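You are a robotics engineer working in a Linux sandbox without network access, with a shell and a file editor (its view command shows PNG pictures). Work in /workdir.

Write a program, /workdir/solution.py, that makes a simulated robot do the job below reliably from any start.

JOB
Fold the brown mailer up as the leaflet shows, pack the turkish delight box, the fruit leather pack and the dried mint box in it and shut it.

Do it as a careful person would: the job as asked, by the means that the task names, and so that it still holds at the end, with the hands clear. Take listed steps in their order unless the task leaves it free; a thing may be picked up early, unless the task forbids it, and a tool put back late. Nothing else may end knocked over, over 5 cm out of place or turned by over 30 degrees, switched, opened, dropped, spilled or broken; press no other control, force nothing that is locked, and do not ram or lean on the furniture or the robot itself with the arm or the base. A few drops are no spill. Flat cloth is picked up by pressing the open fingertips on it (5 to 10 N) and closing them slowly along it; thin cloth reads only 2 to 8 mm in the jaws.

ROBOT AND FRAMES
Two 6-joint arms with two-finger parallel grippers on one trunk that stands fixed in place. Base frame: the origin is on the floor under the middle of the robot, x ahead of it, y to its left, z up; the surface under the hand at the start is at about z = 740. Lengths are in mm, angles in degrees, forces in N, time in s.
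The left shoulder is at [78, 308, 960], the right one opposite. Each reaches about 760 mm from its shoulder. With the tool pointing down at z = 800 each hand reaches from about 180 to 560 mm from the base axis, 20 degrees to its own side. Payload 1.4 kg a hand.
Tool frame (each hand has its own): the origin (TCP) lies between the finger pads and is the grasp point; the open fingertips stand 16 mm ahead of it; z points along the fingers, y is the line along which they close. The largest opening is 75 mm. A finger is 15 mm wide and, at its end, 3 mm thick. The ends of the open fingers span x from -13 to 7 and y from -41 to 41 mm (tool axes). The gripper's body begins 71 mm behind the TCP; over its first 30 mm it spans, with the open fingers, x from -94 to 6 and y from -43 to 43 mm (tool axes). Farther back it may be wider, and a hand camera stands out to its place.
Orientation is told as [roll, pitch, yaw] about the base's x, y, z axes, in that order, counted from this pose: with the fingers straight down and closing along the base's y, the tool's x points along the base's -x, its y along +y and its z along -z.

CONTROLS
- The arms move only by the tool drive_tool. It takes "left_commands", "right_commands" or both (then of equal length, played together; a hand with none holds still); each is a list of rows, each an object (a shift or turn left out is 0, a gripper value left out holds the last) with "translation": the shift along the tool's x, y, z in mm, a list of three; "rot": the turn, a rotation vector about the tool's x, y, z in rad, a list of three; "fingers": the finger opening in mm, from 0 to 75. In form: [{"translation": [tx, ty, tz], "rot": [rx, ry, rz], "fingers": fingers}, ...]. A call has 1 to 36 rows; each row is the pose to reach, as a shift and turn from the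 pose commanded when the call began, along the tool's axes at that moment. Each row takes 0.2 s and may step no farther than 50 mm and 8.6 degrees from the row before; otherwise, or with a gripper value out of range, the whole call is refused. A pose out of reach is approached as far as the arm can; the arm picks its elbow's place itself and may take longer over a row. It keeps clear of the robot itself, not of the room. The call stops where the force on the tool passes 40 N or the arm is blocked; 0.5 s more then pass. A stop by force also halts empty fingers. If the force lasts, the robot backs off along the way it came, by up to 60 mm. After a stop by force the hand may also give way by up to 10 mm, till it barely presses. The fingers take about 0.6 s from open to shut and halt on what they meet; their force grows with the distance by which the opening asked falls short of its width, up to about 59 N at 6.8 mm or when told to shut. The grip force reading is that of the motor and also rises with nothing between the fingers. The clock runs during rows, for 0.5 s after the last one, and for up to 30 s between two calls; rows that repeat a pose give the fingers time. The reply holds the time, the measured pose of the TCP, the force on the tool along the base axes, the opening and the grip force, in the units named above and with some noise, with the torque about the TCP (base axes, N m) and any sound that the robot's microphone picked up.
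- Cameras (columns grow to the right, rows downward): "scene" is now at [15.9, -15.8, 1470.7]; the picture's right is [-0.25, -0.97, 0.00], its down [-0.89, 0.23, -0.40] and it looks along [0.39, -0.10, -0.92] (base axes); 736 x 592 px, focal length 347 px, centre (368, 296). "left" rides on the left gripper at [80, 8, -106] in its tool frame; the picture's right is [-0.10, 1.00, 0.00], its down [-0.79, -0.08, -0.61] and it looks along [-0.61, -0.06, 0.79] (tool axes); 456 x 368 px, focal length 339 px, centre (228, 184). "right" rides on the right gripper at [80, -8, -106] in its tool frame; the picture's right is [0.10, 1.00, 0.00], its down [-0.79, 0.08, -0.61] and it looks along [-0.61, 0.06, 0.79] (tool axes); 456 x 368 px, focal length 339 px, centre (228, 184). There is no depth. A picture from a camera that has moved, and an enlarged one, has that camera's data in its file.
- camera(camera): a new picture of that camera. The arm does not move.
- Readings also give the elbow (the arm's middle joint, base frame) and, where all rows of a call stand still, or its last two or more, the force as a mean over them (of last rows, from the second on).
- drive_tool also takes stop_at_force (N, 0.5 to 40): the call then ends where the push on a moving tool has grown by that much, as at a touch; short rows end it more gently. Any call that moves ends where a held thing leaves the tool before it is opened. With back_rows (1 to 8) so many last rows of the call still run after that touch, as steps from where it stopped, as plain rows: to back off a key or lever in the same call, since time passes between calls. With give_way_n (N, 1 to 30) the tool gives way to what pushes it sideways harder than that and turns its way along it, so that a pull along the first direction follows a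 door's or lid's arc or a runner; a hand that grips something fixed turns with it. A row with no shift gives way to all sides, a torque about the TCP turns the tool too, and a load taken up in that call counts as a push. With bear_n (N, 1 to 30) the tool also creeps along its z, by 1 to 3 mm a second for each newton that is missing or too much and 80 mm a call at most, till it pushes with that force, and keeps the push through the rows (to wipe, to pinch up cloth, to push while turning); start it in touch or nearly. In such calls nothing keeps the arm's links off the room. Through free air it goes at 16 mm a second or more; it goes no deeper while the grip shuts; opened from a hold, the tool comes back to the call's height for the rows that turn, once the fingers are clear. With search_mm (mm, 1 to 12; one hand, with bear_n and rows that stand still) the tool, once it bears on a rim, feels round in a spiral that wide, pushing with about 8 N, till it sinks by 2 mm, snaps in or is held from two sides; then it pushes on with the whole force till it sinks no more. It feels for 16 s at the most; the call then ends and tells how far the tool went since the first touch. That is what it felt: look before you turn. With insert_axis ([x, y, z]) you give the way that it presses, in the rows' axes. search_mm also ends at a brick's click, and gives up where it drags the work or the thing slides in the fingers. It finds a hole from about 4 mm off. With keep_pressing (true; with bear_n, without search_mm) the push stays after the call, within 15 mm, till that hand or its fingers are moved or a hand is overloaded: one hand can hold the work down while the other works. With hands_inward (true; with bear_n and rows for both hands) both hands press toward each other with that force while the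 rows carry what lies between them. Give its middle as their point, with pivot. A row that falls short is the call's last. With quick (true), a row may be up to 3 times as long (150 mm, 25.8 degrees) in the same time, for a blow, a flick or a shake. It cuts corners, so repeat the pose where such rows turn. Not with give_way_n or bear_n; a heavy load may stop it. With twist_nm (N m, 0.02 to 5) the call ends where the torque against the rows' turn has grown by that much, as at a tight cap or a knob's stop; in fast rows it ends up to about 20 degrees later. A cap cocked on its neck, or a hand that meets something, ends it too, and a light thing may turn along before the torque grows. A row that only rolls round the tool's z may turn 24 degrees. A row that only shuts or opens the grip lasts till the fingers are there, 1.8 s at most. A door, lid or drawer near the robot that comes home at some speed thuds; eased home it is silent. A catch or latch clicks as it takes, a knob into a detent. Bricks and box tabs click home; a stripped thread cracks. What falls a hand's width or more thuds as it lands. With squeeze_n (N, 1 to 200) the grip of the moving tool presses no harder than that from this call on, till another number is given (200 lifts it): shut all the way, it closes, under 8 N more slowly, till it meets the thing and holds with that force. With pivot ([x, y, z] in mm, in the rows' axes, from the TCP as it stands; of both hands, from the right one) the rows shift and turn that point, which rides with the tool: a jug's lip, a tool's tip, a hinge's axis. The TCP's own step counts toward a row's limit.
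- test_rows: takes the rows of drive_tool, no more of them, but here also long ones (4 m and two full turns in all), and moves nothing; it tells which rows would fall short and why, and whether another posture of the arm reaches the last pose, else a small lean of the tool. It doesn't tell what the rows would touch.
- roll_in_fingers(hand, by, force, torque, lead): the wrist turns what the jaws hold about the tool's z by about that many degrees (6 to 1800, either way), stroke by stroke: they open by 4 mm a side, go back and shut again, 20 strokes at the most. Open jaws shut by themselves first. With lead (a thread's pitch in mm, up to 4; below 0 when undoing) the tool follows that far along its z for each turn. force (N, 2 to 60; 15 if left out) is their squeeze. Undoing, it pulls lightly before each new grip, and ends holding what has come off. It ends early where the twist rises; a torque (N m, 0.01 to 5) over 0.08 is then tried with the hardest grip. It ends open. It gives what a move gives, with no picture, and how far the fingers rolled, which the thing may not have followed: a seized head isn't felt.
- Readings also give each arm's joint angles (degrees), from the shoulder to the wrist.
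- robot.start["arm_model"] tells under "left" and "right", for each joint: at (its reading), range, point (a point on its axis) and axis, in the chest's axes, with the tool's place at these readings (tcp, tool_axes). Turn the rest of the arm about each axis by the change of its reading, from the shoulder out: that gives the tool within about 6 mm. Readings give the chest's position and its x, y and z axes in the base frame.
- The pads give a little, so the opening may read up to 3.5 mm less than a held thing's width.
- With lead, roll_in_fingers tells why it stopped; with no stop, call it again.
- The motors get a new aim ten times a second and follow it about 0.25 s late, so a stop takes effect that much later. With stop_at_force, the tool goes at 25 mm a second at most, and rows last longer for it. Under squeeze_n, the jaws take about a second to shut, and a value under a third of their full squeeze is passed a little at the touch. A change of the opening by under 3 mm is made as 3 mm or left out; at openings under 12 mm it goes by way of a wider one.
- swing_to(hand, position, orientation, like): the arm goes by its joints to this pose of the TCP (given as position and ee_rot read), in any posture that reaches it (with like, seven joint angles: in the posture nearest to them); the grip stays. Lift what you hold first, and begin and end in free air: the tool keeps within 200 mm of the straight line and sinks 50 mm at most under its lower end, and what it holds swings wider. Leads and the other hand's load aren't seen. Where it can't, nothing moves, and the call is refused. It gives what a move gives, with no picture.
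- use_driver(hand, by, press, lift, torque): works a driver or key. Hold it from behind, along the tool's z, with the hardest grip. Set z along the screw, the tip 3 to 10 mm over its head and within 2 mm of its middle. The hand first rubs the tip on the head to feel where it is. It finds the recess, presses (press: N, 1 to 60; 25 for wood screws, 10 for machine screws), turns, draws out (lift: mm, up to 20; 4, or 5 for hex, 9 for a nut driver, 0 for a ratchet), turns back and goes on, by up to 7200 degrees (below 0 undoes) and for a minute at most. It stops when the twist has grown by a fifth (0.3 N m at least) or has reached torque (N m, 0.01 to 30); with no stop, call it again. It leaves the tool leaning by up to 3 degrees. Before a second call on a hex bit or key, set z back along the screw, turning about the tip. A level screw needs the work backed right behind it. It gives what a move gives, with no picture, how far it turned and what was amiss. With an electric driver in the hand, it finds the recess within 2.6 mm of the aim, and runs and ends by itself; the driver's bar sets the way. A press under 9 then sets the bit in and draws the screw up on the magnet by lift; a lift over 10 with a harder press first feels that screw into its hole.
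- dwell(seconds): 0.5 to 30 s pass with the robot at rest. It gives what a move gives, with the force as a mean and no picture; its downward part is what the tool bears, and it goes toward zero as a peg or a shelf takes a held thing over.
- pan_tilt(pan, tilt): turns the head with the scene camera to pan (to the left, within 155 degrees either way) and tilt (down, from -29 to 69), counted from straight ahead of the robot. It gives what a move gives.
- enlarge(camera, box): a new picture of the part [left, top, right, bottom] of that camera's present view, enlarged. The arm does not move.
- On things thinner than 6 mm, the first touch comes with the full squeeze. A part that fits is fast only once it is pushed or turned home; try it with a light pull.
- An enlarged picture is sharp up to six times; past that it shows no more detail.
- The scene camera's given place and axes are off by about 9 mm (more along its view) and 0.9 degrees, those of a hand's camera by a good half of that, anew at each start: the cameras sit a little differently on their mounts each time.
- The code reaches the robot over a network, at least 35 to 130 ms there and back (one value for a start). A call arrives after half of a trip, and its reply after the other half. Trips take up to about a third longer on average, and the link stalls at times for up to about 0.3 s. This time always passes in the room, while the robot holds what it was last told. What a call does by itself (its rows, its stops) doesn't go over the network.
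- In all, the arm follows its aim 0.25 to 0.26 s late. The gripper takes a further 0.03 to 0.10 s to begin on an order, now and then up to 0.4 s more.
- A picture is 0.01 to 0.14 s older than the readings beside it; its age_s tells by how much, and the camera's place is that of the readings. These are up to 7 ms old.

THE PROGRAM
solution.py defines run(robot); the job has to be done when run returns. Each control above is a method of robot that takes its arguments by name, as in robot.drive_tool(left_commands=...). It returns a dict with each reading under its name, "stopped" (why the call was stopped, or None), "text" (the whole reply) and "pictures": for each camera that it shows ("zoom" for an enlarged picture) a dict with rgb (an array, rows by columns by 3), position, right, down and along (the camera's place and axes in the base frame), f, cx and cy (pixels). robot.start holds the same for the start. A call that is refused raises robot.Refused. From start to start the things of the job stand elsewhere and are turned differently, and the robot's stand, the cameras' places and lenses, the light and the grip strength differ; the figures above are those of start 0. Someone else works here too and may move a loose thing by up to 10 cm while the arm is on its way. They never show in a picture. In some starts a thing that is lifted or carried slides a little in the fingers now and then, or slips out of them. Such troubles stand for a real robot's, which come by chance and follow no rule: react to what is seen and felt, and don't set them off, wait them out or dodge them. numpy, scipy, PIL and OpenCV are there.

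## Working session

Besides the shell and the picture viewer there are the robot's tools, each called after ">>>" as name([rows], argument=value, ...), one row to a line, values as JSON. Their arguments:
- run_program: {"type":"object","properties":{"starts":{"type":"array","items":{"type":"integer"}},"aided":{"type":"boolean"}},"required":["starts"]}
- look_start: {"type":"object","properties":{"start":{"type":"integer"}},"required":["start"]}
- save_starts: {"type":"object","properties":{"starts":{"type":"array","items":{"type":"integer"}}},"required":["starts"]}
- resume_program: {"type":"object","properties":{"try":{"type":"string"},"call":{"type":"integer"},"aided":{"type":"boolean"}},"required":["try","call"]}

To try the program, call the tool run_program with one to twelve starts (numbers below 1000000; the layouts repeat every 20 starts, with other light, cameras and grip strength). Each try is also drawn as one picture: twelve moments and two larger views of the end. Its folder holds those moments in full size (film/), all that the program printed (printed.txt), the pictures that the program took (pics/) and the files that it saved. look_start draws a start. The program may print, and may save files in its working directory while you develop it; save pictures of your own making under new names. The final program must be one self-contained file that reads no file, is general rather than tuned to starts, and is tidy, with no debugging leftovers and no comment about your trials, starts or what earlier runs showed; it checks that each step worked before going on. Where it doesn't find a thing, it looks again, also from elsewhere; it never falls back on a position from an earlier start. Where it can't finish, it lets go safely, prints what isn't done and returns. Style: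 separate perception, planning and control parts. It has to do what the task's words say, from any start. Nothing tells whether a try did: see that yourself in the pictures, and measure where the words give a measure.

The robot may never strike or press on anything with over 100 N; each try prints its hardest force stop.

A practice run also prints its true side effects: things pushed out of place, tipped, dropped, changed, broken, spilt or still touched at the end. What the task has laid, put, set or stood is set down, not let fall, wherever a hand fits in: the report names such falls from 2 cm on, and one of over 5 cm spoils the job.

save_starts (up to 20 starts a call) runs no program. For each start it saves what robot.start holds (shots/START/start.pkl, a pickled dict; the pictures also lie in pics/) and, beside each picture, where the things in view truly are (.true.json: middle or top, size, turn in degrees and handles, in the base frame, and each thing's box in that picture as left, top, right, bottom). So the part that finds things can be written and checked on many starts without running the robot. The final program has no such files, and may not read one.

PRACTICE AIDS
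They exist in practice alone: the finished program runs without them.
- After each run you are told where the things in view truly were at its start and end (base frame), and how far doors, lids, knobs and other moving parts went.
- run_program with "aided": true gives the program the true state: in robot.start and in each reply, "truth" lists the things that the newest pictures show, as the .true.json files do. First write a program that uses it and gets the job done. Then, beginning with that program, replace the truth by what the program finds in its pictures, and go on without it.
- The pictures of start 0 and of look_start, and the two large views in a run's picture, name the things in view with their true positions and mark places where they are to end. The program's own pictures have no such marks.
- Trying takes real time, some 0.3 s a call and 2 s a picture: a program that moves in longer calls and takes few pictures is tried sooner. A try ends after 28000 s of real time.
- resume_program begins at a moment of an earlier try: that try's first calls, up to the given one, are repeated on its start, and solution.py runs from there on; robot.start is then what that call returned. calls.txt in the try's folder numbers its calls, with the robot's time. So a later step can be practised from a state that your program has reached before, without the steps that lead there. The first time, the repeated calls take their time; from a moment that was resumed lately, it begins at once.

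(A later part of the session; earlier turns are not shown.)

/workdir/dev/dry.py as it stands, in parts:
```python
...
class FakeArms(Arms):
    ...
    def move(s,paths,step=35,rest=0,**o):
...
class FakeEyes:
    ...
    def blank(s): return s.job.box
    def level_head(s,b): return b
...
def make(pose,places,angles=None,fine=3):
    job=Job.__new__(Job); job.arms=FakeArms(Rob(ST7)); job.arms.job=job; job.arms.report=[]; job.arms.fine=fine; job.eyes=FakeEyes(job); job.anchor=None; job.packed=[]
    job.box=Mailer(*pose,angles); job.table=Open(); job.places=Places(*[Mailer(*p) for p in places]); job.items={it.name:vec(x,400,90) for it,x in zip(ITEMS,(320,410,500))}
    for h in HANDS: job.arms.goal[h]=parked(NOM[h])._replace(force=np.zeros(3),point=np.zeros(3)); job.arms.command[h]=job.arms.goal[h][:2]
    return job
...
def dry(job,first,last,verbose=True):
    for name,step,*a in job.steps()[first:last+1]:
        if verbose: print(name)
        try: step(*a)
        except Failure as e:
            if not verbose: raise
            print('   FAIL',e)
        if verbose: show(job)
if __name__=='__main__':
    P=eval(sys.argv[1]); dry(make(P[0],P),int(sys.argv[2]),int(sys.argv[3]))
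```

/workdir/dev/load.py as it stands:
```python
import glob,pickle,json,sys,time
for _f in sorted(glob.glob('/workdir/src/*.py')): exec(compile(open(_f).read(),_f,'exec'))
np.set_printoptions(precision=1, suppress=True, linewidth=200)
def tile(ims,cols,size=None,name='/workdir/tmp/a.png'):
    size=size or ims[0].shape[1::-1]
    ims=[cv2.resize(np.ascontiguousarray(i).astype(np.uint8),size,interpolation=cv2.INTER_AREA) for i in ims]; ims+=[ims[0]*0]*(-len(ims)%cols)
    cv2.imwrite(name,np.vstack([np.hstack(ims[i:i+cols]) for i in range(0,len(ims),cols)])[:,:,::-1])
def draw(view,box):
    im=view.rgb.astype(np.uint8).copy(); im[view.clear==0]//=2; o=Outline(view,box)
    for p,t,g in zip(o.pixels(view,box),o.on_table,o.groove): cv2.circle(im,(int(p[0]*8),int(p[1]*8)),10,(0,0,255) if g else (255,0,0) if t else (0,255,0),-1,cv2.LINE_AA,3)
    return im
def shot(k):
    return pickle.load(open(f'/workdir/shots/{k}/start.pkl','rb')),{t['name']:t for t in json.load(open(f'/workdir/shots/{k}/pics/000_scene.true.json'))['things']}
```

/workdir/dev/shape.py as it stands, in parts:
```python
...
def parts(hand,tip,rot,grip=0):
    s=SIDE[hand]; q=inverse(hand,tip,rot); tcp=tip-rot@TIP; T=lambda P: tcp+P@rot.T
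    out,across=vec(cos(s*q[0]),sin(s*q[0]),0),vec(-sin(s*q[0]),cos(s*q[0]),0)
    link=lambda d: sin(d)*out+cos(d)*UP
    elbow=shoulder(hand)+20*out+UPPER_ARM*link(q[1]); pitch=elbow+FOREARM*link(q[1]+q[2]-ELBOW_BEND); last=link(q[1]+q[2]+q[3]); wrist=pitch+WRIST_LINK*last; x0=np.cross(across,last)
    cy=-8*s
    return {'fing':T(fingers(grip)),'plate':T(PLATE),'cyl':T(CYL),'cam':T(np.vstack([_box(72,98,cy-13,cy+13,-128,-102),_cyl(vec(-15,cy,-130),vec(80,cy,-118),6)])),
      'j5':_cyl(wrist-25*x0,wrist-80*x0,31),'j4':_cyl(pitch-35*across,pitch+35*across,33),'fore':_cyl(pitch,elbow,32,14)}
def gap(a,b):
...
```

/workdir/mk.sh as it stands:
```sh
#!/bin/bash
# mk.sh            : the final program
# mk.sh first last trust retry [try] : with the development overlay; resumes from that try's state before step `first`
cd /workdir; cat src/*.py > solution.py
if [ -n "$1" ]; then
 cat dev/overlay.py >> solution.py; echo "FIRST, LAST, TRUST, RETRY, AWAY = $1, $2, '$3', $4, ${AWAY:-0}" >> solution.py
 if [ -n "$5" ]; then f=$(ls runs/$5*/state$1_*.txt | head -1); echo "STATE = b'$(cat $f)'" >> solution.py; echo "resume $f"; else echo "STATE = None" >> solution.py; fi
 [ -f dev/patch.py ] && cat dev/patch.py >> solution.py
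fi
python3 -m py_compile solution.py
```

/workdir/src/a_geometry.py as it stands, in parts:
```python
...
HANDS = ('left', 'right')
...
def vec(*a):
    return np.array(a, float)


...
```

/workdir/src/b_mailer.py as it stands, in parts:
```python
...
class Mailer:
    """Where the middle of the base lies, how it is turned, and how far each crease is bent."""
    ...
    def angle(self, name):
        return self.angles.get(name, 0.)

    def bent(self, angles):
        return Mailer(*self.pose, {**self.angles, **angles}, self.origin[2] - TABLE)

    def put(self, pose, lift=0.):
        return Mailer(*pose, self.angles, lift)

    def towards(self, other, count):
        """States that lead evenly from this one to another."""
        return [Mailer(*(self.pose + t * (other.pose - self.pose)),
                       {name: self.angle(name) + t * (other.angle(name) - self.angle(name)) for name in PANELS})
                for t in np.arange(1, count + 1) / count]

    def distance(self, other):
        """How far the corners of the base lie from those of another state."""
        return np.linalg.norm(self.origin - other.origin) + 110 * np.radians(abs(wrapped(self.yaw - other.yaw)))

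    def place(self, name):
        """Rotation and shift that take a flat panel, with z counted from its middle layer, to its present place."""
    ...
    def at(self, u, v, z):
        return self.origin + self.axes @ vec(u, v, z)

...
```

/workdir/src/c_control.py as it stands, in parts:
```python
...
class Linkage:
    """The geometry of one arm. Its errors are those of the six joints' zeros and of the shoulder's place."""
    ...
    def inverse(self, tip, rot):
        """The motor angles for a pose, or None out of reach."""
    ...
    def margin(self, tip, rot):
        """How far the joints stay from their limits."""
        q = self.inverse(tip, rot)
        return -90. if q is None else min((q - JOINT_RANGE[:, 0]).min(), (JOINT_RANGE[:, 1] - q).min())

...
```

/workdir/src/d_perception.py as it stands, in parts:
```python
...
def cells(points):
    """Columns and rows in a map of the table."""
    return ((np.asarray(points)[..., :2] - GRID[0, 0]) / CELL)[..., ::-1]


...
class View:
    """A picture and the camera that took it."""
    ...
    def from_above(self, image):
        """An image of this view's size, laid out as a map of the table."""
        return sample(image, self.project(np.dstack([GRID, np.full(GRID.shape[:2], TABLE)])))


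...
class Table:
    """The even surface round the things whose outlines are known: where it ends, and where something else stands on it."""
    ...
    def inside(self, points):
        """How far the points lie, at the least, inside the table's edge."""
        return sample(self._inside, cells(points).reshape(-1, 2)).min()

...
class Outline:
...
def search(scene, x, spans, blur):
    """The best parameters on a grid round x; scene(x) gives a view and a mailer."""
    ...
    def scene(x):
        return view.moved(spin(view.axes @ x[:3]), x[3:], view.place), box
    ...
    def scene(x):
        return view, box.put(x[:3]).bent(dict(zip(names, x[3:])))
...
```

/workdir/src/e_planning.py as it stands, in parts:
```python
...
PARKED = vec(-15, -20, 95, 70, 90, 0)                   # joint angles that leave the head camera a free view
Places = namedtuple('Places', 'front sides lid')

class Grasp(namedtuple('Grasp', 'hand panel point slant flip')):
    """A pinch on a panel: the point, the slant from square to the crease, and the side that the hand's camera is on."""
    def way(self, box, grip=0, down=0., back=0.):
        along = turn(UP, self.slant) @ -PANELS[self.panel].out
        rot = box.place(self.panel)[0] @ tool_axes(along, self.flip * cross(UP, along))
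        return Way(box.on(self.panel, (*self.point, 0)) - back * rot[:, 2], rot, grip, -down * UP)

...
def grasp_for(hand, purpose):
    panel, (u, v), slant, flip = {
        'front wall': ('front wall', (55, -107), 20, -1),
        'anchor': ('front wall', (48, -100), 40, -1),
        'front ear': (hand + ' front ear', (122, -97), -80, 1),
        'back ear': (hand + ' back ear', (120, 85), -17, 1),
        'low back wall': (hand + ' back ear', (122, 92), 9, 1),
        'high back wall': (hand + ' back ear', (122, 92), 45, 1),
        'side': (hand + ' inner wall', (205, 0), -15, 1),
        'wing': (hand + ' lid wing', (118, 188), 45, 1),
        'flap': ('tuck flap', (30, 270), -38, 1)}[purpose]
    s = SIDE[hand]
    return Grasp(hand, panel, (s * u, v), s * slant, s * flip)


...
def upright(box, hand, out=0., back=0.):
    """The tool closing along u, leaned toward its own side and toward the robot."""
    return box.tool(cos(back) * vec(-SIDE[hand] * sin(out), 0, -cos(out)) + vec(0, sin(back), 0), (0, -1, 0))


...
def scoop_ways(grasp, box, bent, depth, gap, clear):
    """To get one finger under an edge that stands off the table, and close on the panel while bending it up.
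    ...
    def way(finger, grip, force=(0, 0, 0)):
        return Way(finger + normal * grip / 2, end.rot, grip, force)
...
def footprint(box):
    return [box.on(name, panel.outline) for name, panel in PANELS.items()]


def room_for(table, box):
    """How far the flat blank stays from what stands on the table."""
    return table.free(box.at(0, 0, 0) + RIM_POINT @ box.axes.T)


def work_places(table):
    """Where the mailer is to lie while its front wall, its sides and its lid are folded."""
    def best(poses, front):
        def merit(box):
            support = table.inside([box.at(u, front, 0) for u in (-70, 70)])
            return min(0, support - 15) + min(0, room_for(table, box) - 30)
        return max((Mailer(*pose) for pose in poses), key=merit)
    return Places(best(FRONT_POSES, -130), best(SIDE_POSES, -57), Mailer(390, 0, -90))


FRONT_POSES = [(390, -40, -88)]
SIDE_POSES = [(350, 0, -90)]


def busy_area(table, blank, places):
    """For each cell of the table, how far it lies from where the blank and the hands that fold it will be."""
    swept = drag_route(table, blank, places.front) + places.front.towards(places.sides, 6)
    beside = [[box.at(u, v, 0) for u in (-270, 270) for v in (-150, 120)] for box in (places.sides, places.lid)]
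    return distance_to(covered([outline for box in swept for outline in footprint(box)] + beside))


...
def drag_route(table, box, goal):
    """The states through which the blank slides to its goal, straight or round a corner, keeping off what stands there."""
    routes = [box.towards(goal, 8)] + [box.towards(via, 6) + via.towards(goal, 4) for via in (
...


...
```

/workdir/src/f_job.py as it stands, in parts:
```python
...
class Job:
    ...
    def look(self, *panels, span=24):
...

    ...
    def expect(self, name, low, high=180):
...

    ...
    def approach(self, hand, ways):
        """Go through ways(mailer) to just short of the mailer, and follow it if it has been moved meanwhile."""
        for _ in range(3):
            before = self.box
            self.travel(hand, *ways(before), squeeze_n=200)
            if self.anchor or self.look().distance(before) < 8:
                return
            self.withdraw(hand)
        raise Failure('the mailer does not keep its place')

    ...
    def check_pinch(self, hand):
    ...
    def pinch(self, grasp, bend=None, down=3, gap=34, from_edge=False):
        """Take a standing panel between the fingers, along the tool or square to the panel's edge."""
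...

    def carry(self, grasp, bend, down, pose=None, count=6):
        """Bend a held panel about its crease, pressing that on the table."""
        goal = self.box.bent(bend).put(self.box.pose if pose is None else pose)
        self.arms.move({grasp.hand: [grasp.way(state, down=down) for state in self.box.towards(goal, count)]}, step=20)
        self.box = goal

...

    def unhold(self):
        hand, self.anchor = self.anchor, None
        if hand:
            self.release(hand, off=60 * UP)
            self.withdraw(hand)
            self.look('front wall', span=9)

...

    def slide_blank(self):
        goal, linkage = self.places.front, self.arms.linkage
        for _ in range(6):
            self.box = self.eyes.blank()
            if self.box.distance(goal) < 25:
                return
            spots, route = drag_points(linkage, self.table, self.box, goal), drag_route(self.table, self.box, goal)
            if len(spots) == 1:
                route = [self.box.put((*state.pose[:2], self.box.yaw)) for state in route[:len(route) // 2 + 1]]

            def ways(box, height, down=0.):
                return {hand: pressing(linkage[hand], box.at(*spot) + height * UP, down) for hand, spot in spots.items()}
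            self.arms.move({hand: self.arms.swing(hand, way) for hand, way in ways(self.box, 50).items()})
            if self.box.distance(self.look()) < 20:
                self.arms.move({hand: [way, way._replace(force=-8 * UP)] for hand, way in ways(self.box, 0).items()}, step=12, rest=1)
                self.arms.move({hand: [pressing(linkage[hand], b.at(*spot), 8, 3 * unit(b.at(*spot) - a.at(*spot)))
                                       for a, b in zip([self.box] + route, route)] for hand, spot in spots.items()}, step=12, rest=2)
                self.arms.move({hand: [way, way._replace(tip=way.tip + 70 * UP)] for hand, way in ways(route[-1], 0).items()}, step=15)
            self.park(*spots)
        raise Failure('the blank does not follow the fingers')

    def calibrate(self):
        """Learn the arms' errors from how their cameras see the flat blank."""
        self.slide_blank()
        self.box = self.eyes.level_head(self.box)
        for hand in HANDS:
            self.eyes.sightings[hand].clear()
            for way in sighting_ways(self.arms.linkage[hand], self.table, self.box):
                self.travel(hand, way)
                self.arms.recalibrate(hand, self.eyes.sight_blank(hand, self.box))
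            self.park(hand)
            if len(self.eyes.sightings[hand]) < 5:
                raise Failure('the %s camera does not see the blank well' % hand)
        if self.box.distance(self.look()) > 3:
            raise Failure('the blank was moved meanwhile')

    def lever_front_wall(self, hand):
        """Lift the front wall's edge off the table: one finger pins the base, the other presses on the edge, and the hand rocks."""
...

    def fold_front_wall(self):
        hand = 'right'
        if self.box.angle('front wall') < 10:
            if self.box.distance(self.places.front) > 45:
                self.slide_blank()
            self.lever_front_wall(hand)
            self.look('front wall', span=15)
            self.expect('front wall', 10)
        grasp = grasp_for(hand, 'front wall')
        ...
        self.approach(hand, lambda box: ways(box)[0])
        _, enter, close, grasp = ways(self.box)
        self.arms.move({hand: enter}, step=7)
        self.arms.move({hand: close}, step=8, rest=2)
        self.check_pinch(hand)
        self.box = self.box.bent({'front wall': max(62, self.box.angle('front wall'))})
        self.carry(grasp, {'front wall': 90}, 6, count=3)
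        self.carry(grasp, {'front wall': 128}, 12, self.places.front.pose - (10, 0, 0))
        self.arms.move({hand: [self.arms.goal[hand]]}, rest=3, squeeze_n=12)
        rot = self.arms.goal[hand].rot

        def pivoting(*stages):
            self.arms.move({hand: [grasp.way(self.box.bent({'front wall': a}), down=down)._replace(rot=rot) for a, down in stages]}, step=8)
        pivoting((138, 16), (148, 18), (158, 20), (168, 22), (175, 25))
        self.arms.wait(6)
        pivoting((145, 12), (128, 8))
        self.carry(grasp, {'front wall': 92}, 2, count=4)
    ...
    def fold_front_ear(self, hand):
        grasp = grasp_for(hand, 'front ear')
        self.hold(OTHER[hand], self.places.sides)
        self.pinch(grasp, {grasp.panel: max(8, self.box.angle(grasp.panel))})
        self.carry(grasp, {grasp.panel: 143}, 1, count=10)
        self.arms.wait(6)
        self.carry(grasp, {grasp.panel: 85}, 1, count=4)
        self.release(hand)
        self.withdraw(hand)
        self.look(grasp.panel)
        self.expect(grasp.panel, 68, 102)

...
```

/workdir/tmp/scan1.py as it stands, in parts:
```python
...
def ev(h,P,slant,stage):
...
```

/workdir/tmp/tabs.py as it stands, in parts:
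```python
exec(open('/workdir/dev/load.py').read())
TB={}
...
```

```bash
cd /workdir; cat > tmp/room.py <<'E'
exec(open('/workdir/dev/load.py').read())
import re
TB={int(re.search(r'start(\d+)',f)[1])%20:(pickle.load(open(f,'rb')),f) for f in sorted(glob.glob('/workdir/runs/*/table.pkl'))}
def table(k):
    t=Table.__new__(Table); t._inside,t._free=TB[k][0][:2]; return t
def maps(boxes={}):
    ims=[]
    for k in sorted(TB):
        d=TB[k][1][:-9]; f=sorted(glob.glob(d+'pics/*scene.png'))[1]; p=json.load(open(f[:-3]+'json')); p=dict(p.get('camera',p) if isinstance(p.get('camera'),dict) else p); p['rgb']=cv2.imread(f)[:,:,::-1]
        v=View(p); tb=table(k); im=v.from_above(v.rgb); im[tb._inside<=6]*=vec(.4,.4,.9); im[tb._free<0]*=vec(1,.5,.5); im=cv2.resize(im.astype(np.uint8),None,fx=2,fy=2)
        for b,c in zip(boxes.get(k,[]),((255,0,0),(0,0,255),(0,160,0))):
            for o in footprint(b): cv2.polylines(im,[np.round(2*cells(o)).astype(np.int32)],True,c,1)
        im=np.ascontiguousarray(im[::-1,::-1]); cv2.putText(im,str(k),(4,18),0,.6,(255,255,0),2); ims.append(im)
    return ims
if __name__=='__main__':
  for P in eval(sys.argv[1]):
    b=Mailer(*P); print(P,' '.join(f"{k}:{room_for(table(k),b):.0f}" for k in sorted(TB) if room_for(table(k),b)<40),'| edge',' '.join(f"{k}:{table(k).inside([b.at(u,-125,0) for u in (-70,70)]):.0f}/{table(k).inside([b.at(u,-57,0) for u in (-90,90)]):.0f}" for k in sorted(TB) if table(k).inside([b.at(u,-125,0) for u in (-70,70)])<15))
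  tile(maps({k:[Mailer(350,0,-90)] for k in TB}),3)
E
python3 tmp/room.py "[(420,-90,-90),(420,90,-90),(420,130,-80),(395,-60,-75),(395,60,-105),(380,-60,-60),(380,60,-120),(350,0,-45),(350,0,-135),(350,0,-90),(330,0,-90),(330,60,-75),(330,-60,-105),(330,0,-70),(330,0,-110),(330,100,-90),(330,-100,-90)]"
```

```text
(420, -90, -90) 3:-24 4:-24 12:-24 16:-24 17:35 | edge 17:6/65
(420, 90, -90) 3:-24 4:-24 10:-11 12:-24 16:17 17:26 | edge 10:6/6 17:6/65
(420, 130, -80) 3:-24 4:-24 10:6 12:30 | edge 10:6/6 17:6/50
(395, -60, -75) 3:-24 4:-24 12:-24 16:-24 | edge 10:6/36 17:6/19
(395, 60, -105) 3:-24 4:-24 10:19 12:-24 16:-8 | edge 10:6/6 17:6/19
(380, -60, -60) 3:-24 4:-24 12:-24 16:29 | edge 10:6/12 17:6/6
(380, 60, -120) 3:-24 4:-24 10:22 12:-24 16:3 | edge 10:6/6 17:6/6
(350, 0, -45) 3:-20 4:23 12:40 | edge 10:6/6 17:6/6
(350, 0, -135) 3:5 12:-5 16:19 | edge 10:6/6 17:6/6
(350, 0, -90) 3:-24 4:-24 12:-24 16:19 | edge 10:6/6 17:6/6
(330, 0, -90) 3:-24 4:-9 12:-24 16:39 | edge 10:6/6 17:6/6
(330, 60, -75) 3:-24 4:-0 12:19 | edge 10:6/6 17:6/6
(330, -60, -105) 3:-20 4:13 12:-24 16:11 | edge 10:6/10 17:6/6
(330, 0, -70) 3:-24 4:-11 12:11 | edge 10:6/6 17:6/6
(330, 0, -110) 3:-24 4:7 12:-24 16:31 | edge 10:6/6 17:6/6
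(330, 100, -90) 3:-24 4:-9 12:28 | edge 10:6/6 17:6/6
(330, -100, -90) 3:-24 4:12 12:-24 16:-1 | edge 10:6/6 17:6/6
```

View /workdir/tmp/a.png

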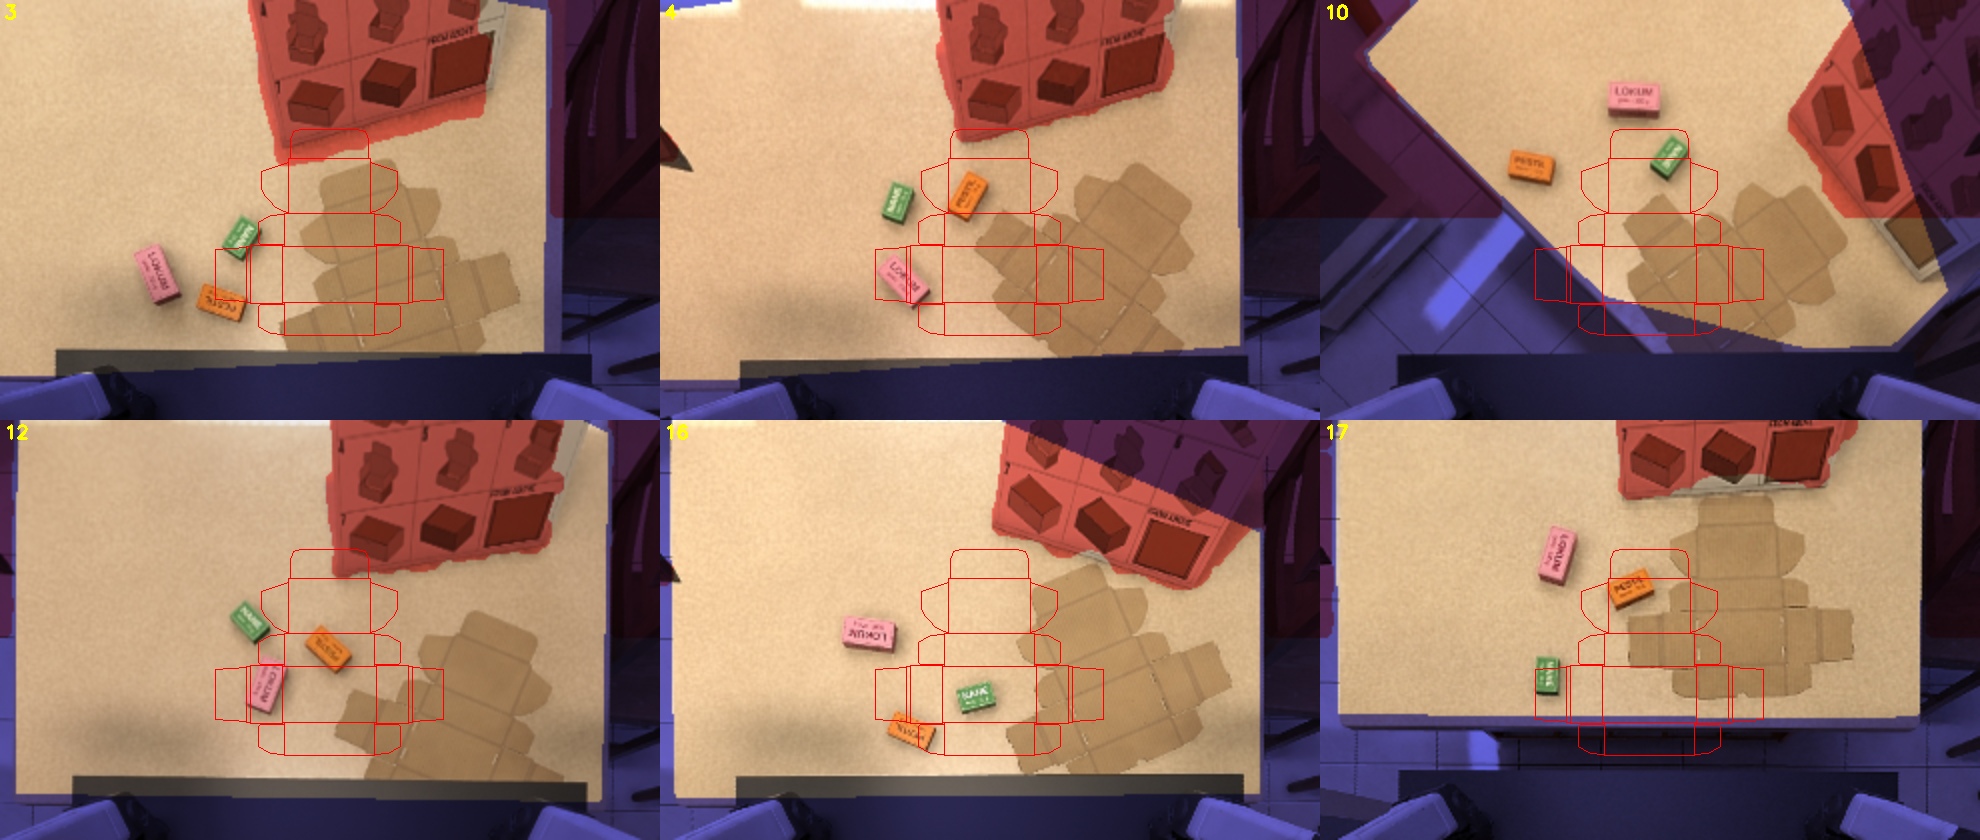

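```bash
cd /workdir; cat > tmp/scan2.py <<'E'
exec(open('/workdir/tmp/scan1.py').read().split('X=(320')[0])
exec(open('/workdir/tmp/room.py').read().split("if __name__")[0].split('\n',1)[1])
G=[]
for yaw in range(-150,-10,15):
  for x in range(280,461,20):
    for y in range(-180,241,30):
      for h in HANDS:
        for sl in (20,35):
          r=ev(h,(x,y,yaw),sl,'a')
          if r!='.':
            m,p=map(int,r.split('/'))
            if m>=6 and p>=30: G.append((x,y,yaw,h,sl,m,p))
pickle.dump(G,open('/workdir/tmp/frontposes.pkl','wb')); print(len(G))
for k in sorted(TB):
    t=table(k); L=[]
    for g in G:
        b=Mailer(*g[:3]); r=room_for(t,b); e=t.inside([b.at(u,-130,0) for u in (-70,70)])
        if r>10 and e>8: L.append((min(g[5],12)+min(g[6],50)/4+min(r,30)/4,g,round(r),round(e)))
    print(k,len(L)); [print('    ',*l[1:]) for l in sorted(L,reverse=True)[:6]]
E
time python3 tmp/scan2.py; time python3 dev/dry.py "[(420,-90,-90),(350,0,-90),(390,0,-90)]" 4 12
```

```text
238
3 2
     (440, 240, -15, 'left', 20, 34, 41) 14 181
     (440, 240, -75, 'left', 20, 7, 55) 23 143
4 27
     (460, 240, -15, 'left', 20, 31, 61) 61 201
     (460, 210, -15, 'left', 20, 28, 61) 31 201
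     (460, 210, -75, 'left', 20, 12, 66) 45 166
     (440, 240, -90, 'left', 20, 12, 66) 34 156
     (460, 240, -75, 'left', 20, 11, 68) 45 170
     (460, 240, -90, 'left', 20, 11, 86) 31 176
10 39
     (460, 90, -60, 'left', 20, 13, 54) 29 13
     (460, 60, -60, 'left', 20, 10, 54) 52 22
     (420, -90, -90, 'right', 20, 11, 46) 52 20
     (440, -90, -105, 'right', 20, 11, 54) 25 52
     (420, -90, -75, 'right', 35, 9, 69) 45 14
     (420, -90, -75, 'right', 20, 9, 60) 45 14
12 66
     (460, 240, -15, 'left', 20, 31, 61) 97 225
     (460, 240, -60, 'left', 20, 15, 54) 52 174
     (460, 210, -15, 'left', 20, 28, 61) 83 225
     (460, 180, -15, 'left', 20, 25, 61) 54 225
     (440, 240, -90, 'left', 20, 12, 66) 98 172
     (440, 180, -90, 'left', 35, 13, 65) 47 172
16 112
     (460, 240, -15, 'left', 20, 31, 61) 118 221
     (460, 240, -60, 'left', 20, 15, 54) 98 174
     (460, 210, -15, 'left', 20, 28, 61) 112 221
     (460, 210, -60, 'left', 20, 17, 54) 75 174
     (460, 210, -75, 'left', 20, 12, 66) 104 178
     (460, 180, -15, 'left', 20, 25, 61) 82 221
17 131
     (460, 240, -15, 'left', 20, 31, 61) 96 61
     (460, 240, -60, 'left', 20, 15, 54) 127 14
     (460, 210, -15, 'left', 20, 28, 61) 94 61
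     (460, 210, -60, 'left', 20, 17, 54) 121 14
     (460, 210, -75, 'left', 20, 12, 66) 94 18
     (460, 180, -15, 'left', 20, 25, 61) 77 61
fold the front wall
    carry:131<fold_front_wall:366 | LEAN -3 right 6/7
    fold_front_wall:367 | LEAN -3 right 0/1
    pivoting:371<fold_front_wall:372 | LEAN -5 right 3/10
    pivoting:371<fold_front_wall:374 | LEAN -4 right 3/8
fold the left front ear
    carry:131<fold_front_ear:386 | ARMS 18 plate plate 19/20
fold the left back ear
fold the right front ear
    carry:131<fold_front_ear:386 | ARMS 18 plate plate 19/20
fold the right back ear
crease the right side
raise the back wall and lock the right side
    withdraw:86<lock_side:488 | PLATE 20 left cam 3/16
crease the left side
lock the left side
real	1m16.500s
user	1m16.323s
sys	0m0.067s

real	0m7.273s
user	0m7.260s
sys	0m0.077s
```

```bash
cd /workdir; cat dev/shape.py; cat > tmp/ear.py <<'E'
exec(open('/workdir/dev/dry.py').read().split("if __name__")[0])
box=Mailer(350,0,-90,{'front wall':86})
for au,asl,afl in ((48,40,-1),(48,50,-1),(48,58,-1),(48,40,1),(48,50,1)):
  for esl,efl in ((-80,1),(-90,1),(-100,1),(-80,-1),(-95,-1)):
    a=Grasp('right','front wall',(au,-100),asl,afl).way(box,down=8); out=[]
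    for ang in (8,90,130,143):
        e=Grasp('left','left front ear',(-122,-97),-esl,-efl).way(box.bent({'left front ear':ang}))
        P={h:parts(h,w.tip,w.rot,0) for h,w in (('right',a),('left',e))}; g=gap(P['left'],P['right'])
        pl=min(np.hypot(np.maximum(Q[:,0]-150,0),np.maximum(abs(Q[:,2]-885)-15,0)).min() for k,Q in P['left'].items() if k!='fore')
        out.append(f"{g[0]:.0f}{'-'.join(g[1:])} m{NOM['left'].margin(e.tip,e.rot):.0f} p{pl:.0f}")
    print(au,asl,afl,f"m{NOM['right'].margin(a.tip,a.rot):.0f} t{min(Q[:,2].min() for k,Q in P['right'].items() if k!='fing')-740:.0f}",'|',esl,efl,*out,sep='  ')
E
python3 tmp/ear.py
```

```text
exec(open('/workdir/dev/c_control.py').read())
from scipy.spatial import cKDTree
def _box(x0,x1,y0,y1,z0,z1,d=8):
    g=[np.linspace(a,b,max(2,int((b-a)/d)+1)) for a,b in ((x0,x1),(y0,y1),(z0,z1))]
    P=np.stack(np.meshgrid(*g,indexing='ij'),-1).reshape(-1,3)
    k=(P[:,0]==x0)|(P[:,0]==x1)|(P[:,1]==y0)|(P[:,1]==y1)|(P[:,2]==z0)|(P[:,2]==z1)
    return P[k]
def _cyl(a,b,r,d=9):
    L=np.linalg.norm(b-a); e=(b-a)/L; p=unit(np.cross(e,[.3,.5,.81])); q=np.cross(e,p); out=[]
    for t in np.linspace(0,L,int(L/d)+2):
        for rr in ((r,r*.6,r*.2) if t in (0,L) else (r,)):
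            an=np.linspace(0,2*np.pi,max(3,int(2*np.pi*rr/d)),endpoint=False)
            out.append(a+t*e+rr*(np.outer(np.cos(an),p)+np.outer(np.sin(an),q)))
    return np.vstack(out)
def fingers(grip=0):
    out=[]
    for z in np.r_[np.arange(16,-20,-3),np.arange(-20,-72,-6)]:
        d=16-z; x0=np.interp(d,[0,10,30,87],[-5,-11,-28,-84]); th=np.interp(d,[0,40,87],[3,13,38])
        for x in np.linspace(x0,6,max(3,int((6-x0)/5))):
            for s in (-1,1):
                out+=[(x,s*(grip/2+th),z)]+([(x,s*grip/2,z)] if grip else [])
        for y in np.linspace(0,th,max(2,int(th/5)+1))[:-1]:
            for s in (-1,1): out+=[(x0,s*(grip/2+y),z),(6,s*(grip/2+y),z)]
    return np.array(out)
PLATE=_box(-94,6,-43,43,-92,-71); CYL=_cyl(vec(-44,0,-92),vec(-44,0,-195),29)
def parts(hand,tip,rot,grip=0):
    s=SIDE[hand]; q=inverse(hand,tip,rot); tcp=tip-rot@TIP; T=lambda P: tcp+P@rot.T
    out,across=vec(cos(s*q[0]),sin(s*q[0]),0),vec(-sin(s*q[0]),cos(s*q[0]),0)
    link=lambda d: sin(d)*out+cos(d)*UP
    elbow=shoulder(hand)+20*out+UPPER_ARM*link(q[1]); pitch=elbow+FOREARM*link(q[1]+q[2]-ELBOW_BEND); last=link(q[1]+q[2]+q[3]); wrist=pitch+WRIST_LINK*last; x0=np.cross(across,last)
    cy=-8*s
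    return {'fing':T(fingers(grip)),'plate':T(PLATE),'cyl':T(CYL),'cam':T(np.vstack([_box(72,98,cy-13,cy+13,-128,-102),_cyl(vec(-15,cy,-130),vec(80,cy,-118),6)])),
      'j5':_cyl(wrist-25*x0,wrist-80*x0,31),'j4':_cyl(pitch-35*across,pitch+35*across,33),'fore':_cyl(pitch,elbow,32,14)}
def gap(a,b):
    best=(1e9,)
    for n,P in a.items():
        t=cKDTree(P)
        for m,Q in b.items():
            d=t.query(Q,distance_upper_bound=min(best[0],200))[0].min()
            if d<best[0]: best=(d,n,m)
    return best
48  40  -1  m33 t72  |  -80  1  78cam-plate m12 p97  82plate-plate m39 p88  38cyl-plate m34 p95  15plate-fing m34 p102
48  40  -1  m33 t72  |  -90  1  56cam-plate m6 p94  82plate-plate m50 p66  32plate-plate m48 p78  10plate-fing m48 p88
48  40  -1  m33 t72  |  -100  1  33cam-plate m-1 p92  81plate-plate m56 p43  25plate-plate m58 p60  14plate-plate m58 p74
48  40  -1  m33 t72  |  -80  -1  75plate-plate m45 p84  62j5-plate m-21 p88  47j5-plate m-58 p71  19cam-plate m-54 p72
48  40  -1  m33 t72  |  -95  -1  30j5-plate m53 p81  56j5-plate m-15 p63  45cam-plate m-58 p52  19cam-plate m-52 p57
48  50  -1  m27 t45  |  -80  1  100cam-plate m12 p97  104plate-plate m39 p88  52plate-fing m34 p95  25plate-fing m34 p102
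48  50  -1  m27 t45  |  -90  1  78cam-plate m6 p94  104plate-plate m50 p66  46plate-plate m48 p78  25plate-fing m48 p88
48  50  -1  m27 t45  |  -100  1  55cam-plate m-1 p92  101j5-plate m56 p43  45plate-plate m58 p60  35plate-plate m58 p74
48  50  -1  m27 t45  |  -80  -1  97plate-plate m45 p84  81j5-plate m-21 p88  62cam-plate m-58 p71  32cam-plate m-54 p72
48  50  -1  m27 t45  |  -95  -1  48j5-plate m53 p81  76j5-plate m-15 p63  62cam-plate m-58 p52  39cam-plate m-52 p57
48  58  -1  m23 t24  |  -80  1  118cam-plate m12 p97  116plate-fing m39 p88  62plate-fing m34 p95  32plate-fing m34 p102
48  58  -1  m23 t24  |  -90  1  96cam-plate m6 p94  114plate-fing m50 p66  58plate-plate m48 p78  37plate-fing m48 p88
48  58  -1  m23 t24  |  -100  1  73cam-plate m-1 p92  113plate-fing m56 p43  62plate-plate m58 p60  48plate-fing m58 p74
48  58  -1  m23 t24  |  -80  -1  110plate-fing m45 p84  98j5-plate m-21 p88  75cam-plate m-58 p71  42cam-plate m-54 p72
48  58  -1  m23 t24  |  -95  -1  65j5-plate m53 p81  92j5-plate m-15 p63  78cam-plate m-58 p52  55cam-plate m-52 p57
48  40  1  m-2 t48  |  -80  1  97cam-cam m12 p97  115plate-cam m39 p88  75cyl-cam m34 p95  46plate-fing m34 p102
48  40  1  m-2 t48  |  -90  1  74cam-cam m6 p94  109plate-cam m50 p66  74j5-cam m48 p78  57j5-cam m48 p88
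48  40  1  m-2 t48  |  -100  1  59cam-cam m-1 p92  107j5-cam m56 p43  70plate-cam m58 p60  50plate-cam m58 p74
48  40  1  m-2 t48  |  -80  -1  98j5-cam m45 p84  85j5-cam m-21 p88  68j5-cam m-58 p71  63j5-cam m-54 p72
48  40  1  m-2 t48  |  -95  -1  40j5-cam m53 p81  62j5-cam m-15 p63  82cam-cam m-58 p52  59cam-cam m-52 p57
48  50  1  m-1 t26  |  -80  1  123cam-cam m12 p97  127plate-fing m39 p88  83plate-fing m34 p95  55plate-fing m34 p102
48  50  1  m-1 t26  |  -90  1  100cam-cam m6 p94  123plate-fing m50 p66  90plate-fing m48 p78  70plate-fing m48 p88
48  50  1  m-1 t26  |  -100  1  82cam-cam m-1 p92  120plate-fing m56 p43  86plate-cam m58 p60  68plate-cam m58 p74
48  50  1  m-1 t26  |  -80  -1  122j5-cam m45 p84  107j5-cam m-21 p88  90j5-cam m-58 p71  79cam-cam m-54 p72
48  50  1  m-1 t26  |  -95  -1  64j5-cam m53 p81  88j5-cam m-15 p63  103cam-cam m-58 p52  77cam-cam m-52 p57
```

```bash
cd /workdir; python3 - <<'E'
import re
p='src/e_planning.py'; s=open(p).read()
s=s.replace("'anchor': ('front wall', (48, -100), 40, -1)","'anchor': ('front wall', (46, -101), 47, -1)").replace("(122, -97), -80, 1)","(122, -97), -84, 1)")
open(p,'w').write(s)
p='src/f_job.py'; s=open(p).read()
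s=s.replace("{grasp.panel: 143}","{grasp.panel: 139}")
open(p,'w').write(s)
E
cat > tmp/scan3.py <<'E'
exec(open('/workdir/dev/dry.py').read().split("if __name__")[0])
exec(open('/workdir/tmp/room.py').read().split("if __name__")[0].split('\n',1)[1])
FakeArms.cards=False
def ev(P,first=5,last=12,angles={'front wall':86,'left front ear':-10,'right front ear':-10}):
    job=make(P,[P,P,P],angles,fine=8)
    try: dry(job,first,last,False)
    except Failure as e: return 'FAIL '+str(e)
    R={}
    for st,r in job.arms.report:
        free=st[0].split(':')[0] in('travel','withdraw','park')
        for k,v in r.items():
            if k in('ARMS','PLATE','LEAN') and not(free and k=='LEAN') and v[0]<R.get(k,(1e9,))[0]: R[k]=(v[0],v[1],'<'.join(st[-2:]))
    return ' | '.join(f'{k} {" ".join(map(str,R[k]))}' for k in sorted(R))
if __name__=='__main__':
  for P in eval(sys.argv[1]):
    b=Mailer(*P); print(P,ev(P),'||',' '.join(f"{k}:{room_for(table(k),b):.0f}" for k in sorted(TB) if room_for(table(k),b)<20),'| edge',' '.join(f"{k}:{table(k).inside([b.at(u,-57,0) for u in (-70,70)]):.0f}" for k in sorted(TB) if table(k).inside([b.at(u,-57,0) for u in (-70,70)])<15),flush=True)
E
(python3 tmp/scan3.py "[(350,0,-90),(370,0,-90),(385,-30,-90),(370,-60,-100),(330,0,-90),(310,-40,-90),(295,-40,-90),(310,-60,-105),(380,-70,-90)]" > tmp/o1 &  python3 tmp/scan3.py "[(330,60,-75),(330,100,-75),(320,60,-60),(320,120,-75),(340,100,-90),(310,130,-90),(330,160,-75),(310,0,-60),(320,100,-60)]" > tmp/o2; wait); cat tmp/o1 tmp/o2
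```

```text
(350, 0, -90) ARMS 31 plate carry:131<fold_front_ear:386 | LEAN 0 right hold:143<fold_front_ear:384 | PLATE 41 left raise_back_wall:446<lock_side:464 || 3:-24 4:-24 12:-24 16:19 | edge 10:6 17:6
(370, 0, -90) ARMS 31 plate carry:131<fold_front_ear:386 | LEAN 0 right hold:143<fold_front_ear:384 | PLATE 52 left raise_back_wall:446<lock_side:464 || 3:-24 4:-24 12:-24 16:-1 | edge 
(385, -30, -90) ARMS 30 plate carry:131<fold_front_ear:386 | LEAN -7 left raise_back_wall:445<lock_side:464 | PLATE 65 left raise_back_wall:446<lock_side:464 || 3:-24 4:-24 12:-24 16:-20 | edge 
(370, -60, -100) ARMS 30 plate carry:131<fold_front_ear:386 | LEAN -12 left raise_back_wall:445<lock_side:464 | PLATE 29 right scoop_in_air:169<crease_side:411 || 3:-24 4:-24 12:-24 16:-24 | edge 17:8
(330, 0, -90) ARMS 32 plate carry:131<fold_front_ear:386 | LEAN 0 right hold:143<fold_front_ear:384 | PLATE 32 right lock_side:478 || 3:-24 4:-9 12:-24 | edge 10:6 17:6
(310, -40, -90) FAIL [251.  89. 857.] is out of reach of the left hand || 3:-24 4:14 12:-20 | edge 10:6 17:6
(295, -40, -90) FAIL [236.  89. 857.] is out of reach of the left hand || 3:-12 12:-6 | edge 10:6 17:6
(310, -60, -105) FAIL [ 220. -170.  857.] is out of reach of the right hand || 3:-5 12:-13 | edge 10:6 17:6
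(380, -70, -90) FAIL [321.  59. 857.] is out of reach of the left hand || 3:-24 4:-24 12:-24 16:-24 | edge 
(330, 60, -75) FAIL [242. 167. 827.] is out of reach of the left hand || 3:-24 4:-0 12:19 | edge 10:6 17:6
(330, 100, -75) ARMS 31 plate carry:131<fold_front_ear:386 | LEAN -9 right carry:131<fold_back_ear:398 | PLATE 0 left scoop_in_air:169<crease_side:411 || 3:-19 10:9 | edge 10:6 17:6
(320, 60, -60) FAIL [204. 143. 857.] is out of reach of the left hand || 3:4 | edge 10:6 17:6
(320, 120, -75) ARMS 33 plate carry:131<fold_front_ear:386 | LEAN -12 right carry:131<fold_back_ear:398 | PLATE 0 left scoop_in_air:169<crease_side:411 || 3:2 10:-12 | edge 10:6 17:6
(340, 100, -90) FAIL [281. -29. 857.] is out of reach of the right hand || 3:-24 4:-18 | edge 10:6 17:6
(310, 130, -90) FAIL [251.   1. 857.] is out of reach of the right hand || 3:-24 4:19 | edge 10:6 17:6
(330, 160, -75) ARMS 32 plate carry:131<fold_front_ear:386 | LEAN -21 right carry:131<fold_back_ear:398 | PLATE 0 left scoop_in_air:169<crease_side:411 || 3:0 10:-24 | edge 10:6 17:6
(310, 0, -60) FAIL [194.  83. 857.] is out of reach of the left hand || 3:-24 | edge 10:6 17:6
(320, 100, -60) FAIL [204. 183. 857.] is out of reach of the left hand || 3:-1 10:4 | edge 10:6 17:6
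```

```bash
cd /workdir; cat > tmp/q.py <<'E'
exec(open('/workdir/dev/dry.py').read().split("if __name__")[0])
import traceback
FakeArms.cards=False
s0=Linkage.solve
def solve(s,w):
    try: return s0(s,w)
    except Failure: print(s.hand,w.tip,(w.rot*100).round().T.ravel(),s.inverse(w.tip,w.rot),[f'{f.name}:{f.lineno}' for f in traceback.extract_stack() if 'f_job' in f.filename]); raise
Linkage.solve=solve
for P in ((310,-40,-90),(340,100,-90),(330,60,-75),(380,-70,-90)):
    job=make(P,[P,P,P],{'front wall':86,'left front ear':-10,'right front ear':-10},fine=80)
    try: dry(job,5,12,False)
    except Failure: pass
E
python3 tmp/q.py
```

```text
left [251.   89.5 856.7] [-15. -98.   9. -99.  14.  -7.   5. -10. -99.] [ 38.3  -2.7 134.   42.5  87.3 120.3] ['fold_front_ear:385', 'pinch:123', 'approach:71', 'travel:64']
right [281.  -29.5 856.7] [-15.  98.   9.  99.  14.   7.   5.  10. -99.] [ 43.8  10.3 120.   43.3  87.9 125.7] ['fold_front_ear:385', 'pinch:123', 'approach:71', 'travel:64']
left [241.9 167.2 826.9] [ 11. -99.   9. -99. -12.  -7.   8.  -9. -99.] [ 24.4 -13.1 150.5  36.4  87.4 121.3] ['fold_front_ear:385', 'pinch:123', 'approach:71', 'travel:64']
left [321.   59.5 856.7] [-15. -98.   9. -99.  14.  -7.   5. -10. -99.] [ 34.7  12.8 116.9  44.3  86.9 116.7] ['fold_front_ear:385', 'pinch:123', 'approach:71', 'travel:64']
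```

```bash
cd /workdir; python3 - <<'E'
p='src/f_job.py'; s=open(p).read()
s=s.replace("self.pinch(grasp, {grasp.panel: max(8, self.box.angle(grasp.panel))})","self.pinch(grasp, {grasp.panel: max(24, self.box.angle(grasp.panel))}, gap=54)")
open(p,'w').write(s)
E
(python3 tmp/scan3.py "[(310,-40,-90),(295,-40,-90),(310,0,-90),(290,0,-90),(290,-30,-95),(380,-70,-90),(375,-40,-90),(310,40,-85)]" > tmp/o1 &  python3 tmp/scan3.py "[(330,60,-75),(340,100,-90),(330,100,-85),(310,130,-90),(330,160,-90),(300,100,-90),(330,190,-90),(330,70,-82)]" > tmp/o2; wait); cat tmp/o1 tmp/o2
```

```text
(310, -40, -90) ARMS 31 plate carry:131<fold_front_ear:386 | LEAN 0 right hold:143<fold_front_ear:384 | PLATE 18 right lock_side:483 || 3:-24 4:14 12:-20 | edge 10:6 17:6
(295, -40, -90) ARMS 32 plate carry:131<fold_front_ear:386 | LEAN 0 right hold:143<fold_front_ear:384 | PLATE 3 left release:94<lock_side:487 || 3:-12 12:-6 | edge 10:6 17:6
(310, 0, -90) ARMS 32 plate carry:131<fold_front_ear:386 | LEAN 0 right hold:143<fold_front_ear:384 | PLATE 18 right scoop_in_air:169<crease_side:411 || 3:-24 4:11 12:-21 | edge 10:6 17:6
(290, 0, -90) ARMS 32 plate carry:131<fold_front_ear:386 | LEAN 0 right hold:143<fold_front_ear:384 | PLATE 0 right scoop_in_air:169<crease_side:411 || 3:-13 12:-1 | edge 10:6 17:6
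(290, -30, -95) ARMS 32 plate carry:131<fold_front_ear:386 | LEAN 0 right hold:143<fold_front_ear:384 | PLATE 0 right scoop_in_air:169<crease_side:411 || 3:-6 12:-2 | edge 10:6 17:6
(380, -70, -90) ARMS 25 j5 raise_back_wall:446<lock_side:464 | LEAN -11 left carry:131<fold_back_ear:398 | PLATE 58 right lock_side:478 || 3:-24 4:-24 12:-24 16:-24 | edge 
(375, -40, -90) ARMS 30 plate carry:131<fold_front_ear:386 | LEAN -6 left raise_back_wall:445<lock_side:464 | PLATE 57 right lock_side:478 || 3:-24 4:-24 12:-24 16:-12 | edge 
(310, 40, -85) ARMS 32 plate carry:131<fold_front_ear:386 | LEAN 0 right hold:143<fold_front_ear:384 | PLATE 0 left scoop_in_air:169<crease_side:411 || 3:-24 4:9 12:-3 | edge 10:6 17:6
(330, 60, -75) ARMS 22 j5 raise_back_wall:446<lock_side:464 | LEAN -2 left lock_side:469 | PLATE 0 left scoop_in_air:169<crease_side:411 || 3:-24 4:-0 12:19 | edge 10:6 17:6
(340, 100, -90) ARMS 30 plate carry:131<fold_front_ear:386 | LEAN -10 right carry:131<fold_back_ear:398 | PLATE 28 left raise_back_wall:446<lock_side:464 || 3:-24 4:-18 | edge 10:6 17:6
(330, 100, -85) ARMS 31 plate carry:131<fold_front_ear:386 | LEAN -9 right carry:131<fold_back_ear:398 | PLATE 14 left scoop_in_air:169<crease_side:411 || 3:-24 4:-5 | edge 10:6 17:6
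(310, 130, -90) ARMS 31 plate carry:131<fold_front_ear:386 | LEAN -13 right carry:131<fold_back_ear:398 | PLATE 15 left lock_side:478 || 3:-24 4:19 | edge 10:6 17:6
(330, 160, -90) FAIL [282.  36. 828.] is out of reach of the right hand || 3:-24 10:1 | edge 10:6 17:6
(300, 100, -90) ARMS 31 plate carry:131<fold_front_ear:386 | LEAN -5 right carry:131<fold_back_ear:398 | PLATE 7 left lock_side:478 || 3:-24 | edge 10:6 17:6
(330, 190, -90) FAIL [282.  64. 857.] is out of reach of the right hand || 3:1 10:-23 | edge 10:6 17:6
(330, 70, -82) ARMS 32 plate carry:131<fold_front_ear:386 | LEAN -3 right carry:131<fold_back_ear:398 | PLATE 0 left scoop_in_air:169<crease_side:411 || 3:-24 4:-12 | edge 10:6 17:6
```

```bash
cd /workdir; python3 - <<'E'
p='src/f_job.py'; s=open(p).read()
a=s.index("    def fold_front_wall(self):"); b=s.index("        self.arms.move({hand: [self.arms.goal[hand]]}, rest=3, squeeze_n=12)")
s=s[:a]+'''    def take_front_wall(self, hand):
        grasp = grasp_for(hand, 'front wall')
        if self.box.angle('front wall') > 50:
            self.pinch(grasp, {'front wall': max(80, self.box.angle('front wall'))}, gap=50, from_edge=True)
            return grasp
        self.slide_blank(40)
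        if self.box.angle('front wall') < 10:
            self.lever_front_wall(hand)
            self.look('front wall', span=15)
            self.expect('front wall', 10)

        def ways(box):
            return scoop_ways(grasp, box, box.bent({'front wall': 62}), 14, 46, 8)
        self.approach(hand, lambda box: ways(box)[0])
        _, enter, close, grasp = ways(self.box)
        self.arms.move({hand: enter}, step=7)
        self.arms.move({hand: close}, step=8, rest=2)
        self.check_pinch(hand)
        self.box = self.box.bent({'front wall': 62})
        return grasp

    def fold_front_wall(self):
        """Stand the front wall up, and fold it far enough past square that it springs back to upright."""
        hand = 'right' if self.places.front.origin[1] < 0 else 'left'
        grasp = self.take_front_wall(hand)
        self.carry(grasp, {'front wall': 90}, 6, count=3)
        self.drag(grasp, self.places.sides)
        self.carry(grasp, {'front wall': 128}, 12)
'''+s[b:]
a=s.index("        for _ in range(3):\n            if self.box.distance(place) < 25:"); b=s.index("    def unhold(self):")
s=s[:a]+'''        self.drag(grasp, place)

    def drag(self, grasp, place):
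        """Bring the mailer to about this place by its front wall, which is raised a little meanwhile."""
        for _ in range(3):
            if self.box.distance(place) < 20:
                break
            route = drag_route(self.table, self.box, self.box.put(place.pose))
            self.arms.move({grasp.hand: [grasp.way(state.put(state.pose, 8), down=-1) for state in route]
                            + [grasp.way(route[-1], down=8)]}, step=15, rest=1)
            self.check_pinch(grasp.hand)
            self.box = route[-1]
            self.look()

'''+s[b:]
s=s.replace('''    def carry(self, grasp, bend, down, pose=None, count=6):''','''    def carry(self, grasp, bend, down, count=6):''').replace("goal = self.box.bent(bend).put(self.box.pose if pose is None else pose)","goal = self.box.bent(bend)")
s=s.replace('''    def slide_blank(self):
        goal, linkage = self.places.front, self.arms.linkage
        for _ in range(6):
            self.box = self.eyes.blank()
            if self.box.distance(goal) < 25:''','''    def slide_blank(self, tolerance=22):
        goal, linkage = self.places.front, self.arms.linkage
        for _ in range(6):
            self.box = self.box.put(self.eyes.blank().pose)
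            if self.box.distance(goal) < tolerance:''')
s=s.replace('''        self.slide_blank()
        self.box = self.eyes.level_head(self.box)''','''        self.slide_blank(40)
        self.box = self.eyes.level_head(self.box)''')
open(p,'w').write(s)
p='src/e_planning.py'; s=open(p).read()
s=s.replace('''FRONT_POSES = [(390, -40, -88)]
SIDE_POSES = [(350, 0, -90)]


''','')
s=s.replace('''Places = namedtuple(''','''# Places of the mailer (x, y, yaw) that the arms can serve, the handiest first:
FRONT_POSES = (420, -90, -90), (436, -90, -90), (420, 90, -90), (430, 180, -90), (430, 240, -90), (430, 285, -85)
SIDE_POSES = (350, 0, -90), (372, 0, -90), (335, 0, -90), (340, 90, -90), (320, -40, -92)
LID_POSE = 385, 0, -90
Places = namedtuple(''').replace("Mailer(390, 0, -90))","Mailer(*LID_POSE))")
s=s.replace("swept = drag_route(table, blank, places.front) + places.front.towards(places.sides, 6)","swept = drag_route(table, blank, places.front) + drag_route(table, places.front, places.sides)")
open(p,'w').write(s)
E
for f in "(420,-90,-90),(350,0,-90)" "(436,-90,-90),(372,0,-90)" "(420,90,-90),(335,0,-90)" "(430,180,-90),(340,90,-90)" "(430,285,-85),(320,-40,-92)"; do echo $f; python3 dev/dry.py "[$f,(385,0,-90)]" 4 4; done;  python3 dev/dry.py "[(420,-90,-90),(350,0,-90),(385,0,-90)]" 4 19; python3 - <<'E'
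exec(open('/workdir/tmp/room.py').read().split("if __name__")[0])
for k in sorted(TB): P=work_places(table(k)); print(k,*[(p.pose,round(room_for(table(k),p))) for p in P[:2]])
E
```

```text
(420,-90,-90),(350,0,-90)
fold the front wall
(436,-90,-90),(372,0,-90)
fold the front wall
(420,90,-90),(335,0,-90)
fold the front wall
(430,180,-90),(340,90,-90)
fold the front wall
    withdraw:86<lever_front_wall:349<take_front_wall:358<fold_front_wall:375 | LEAN -7 left 22/23
    travel:64<approach:71<take_front_wall:364<fold_front_wall:375 | LEAN -3 left 0/23
(430,285,-85),(320,-40,-92)
fold the front wall
    withdraw:86<lever_front_wall:349<take_front_wall:358<fold_front_wall:375 | LEAN -16 left 23/24
    travel:64<approach:71<take_front_wall:364<fold_front_wall:375 | LEAN -10 left 0/26
fold the front wall
fold the left front ear
fold the left back ear
fold the right front ear
fold the right back ear
crease the right side
raise the back wall and lock the right side
    withdraw:86<lock_side:500 | PLATE 20 left cam 3/16
crease the left side
lock the left side
pack the turkish delight box
pack the fruit leather pack
pack the dried mint box
fold the left wing
fold the right wing
fold the tuck flap
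    carry:131<fold_flap:549 | LEAN -5 right 7/8
shut the lid
    travel:64<approach:71<shut_lid:565 | LEAN -4 right 12/16
    shut_lid:567 | LEAN -2 right 0/3
3 (array([430., 285., -85.]), 46) (array([350.,   0., -90.]), -24)
4 (array([430., 240., -90.]), 36) (array([320., -40., -92.]), 4)
10 (array([420., -90., -90.]), 52) (array([372.,   0., -90.]), 85)
12 (array([430., 180., -90.]), 47) (array([340.,  90., -90.]), 17)
16 (array([430., 180., -90.]), 68) (array([335.,   0., -90.]), 34)
17 (array([420., -90., -90.]), 35) (array([372.,   0., -90.]), 73)
```

```bash
cd /workdir; ./mk.sh 0 19 check 0
```

```text
(no output)
```

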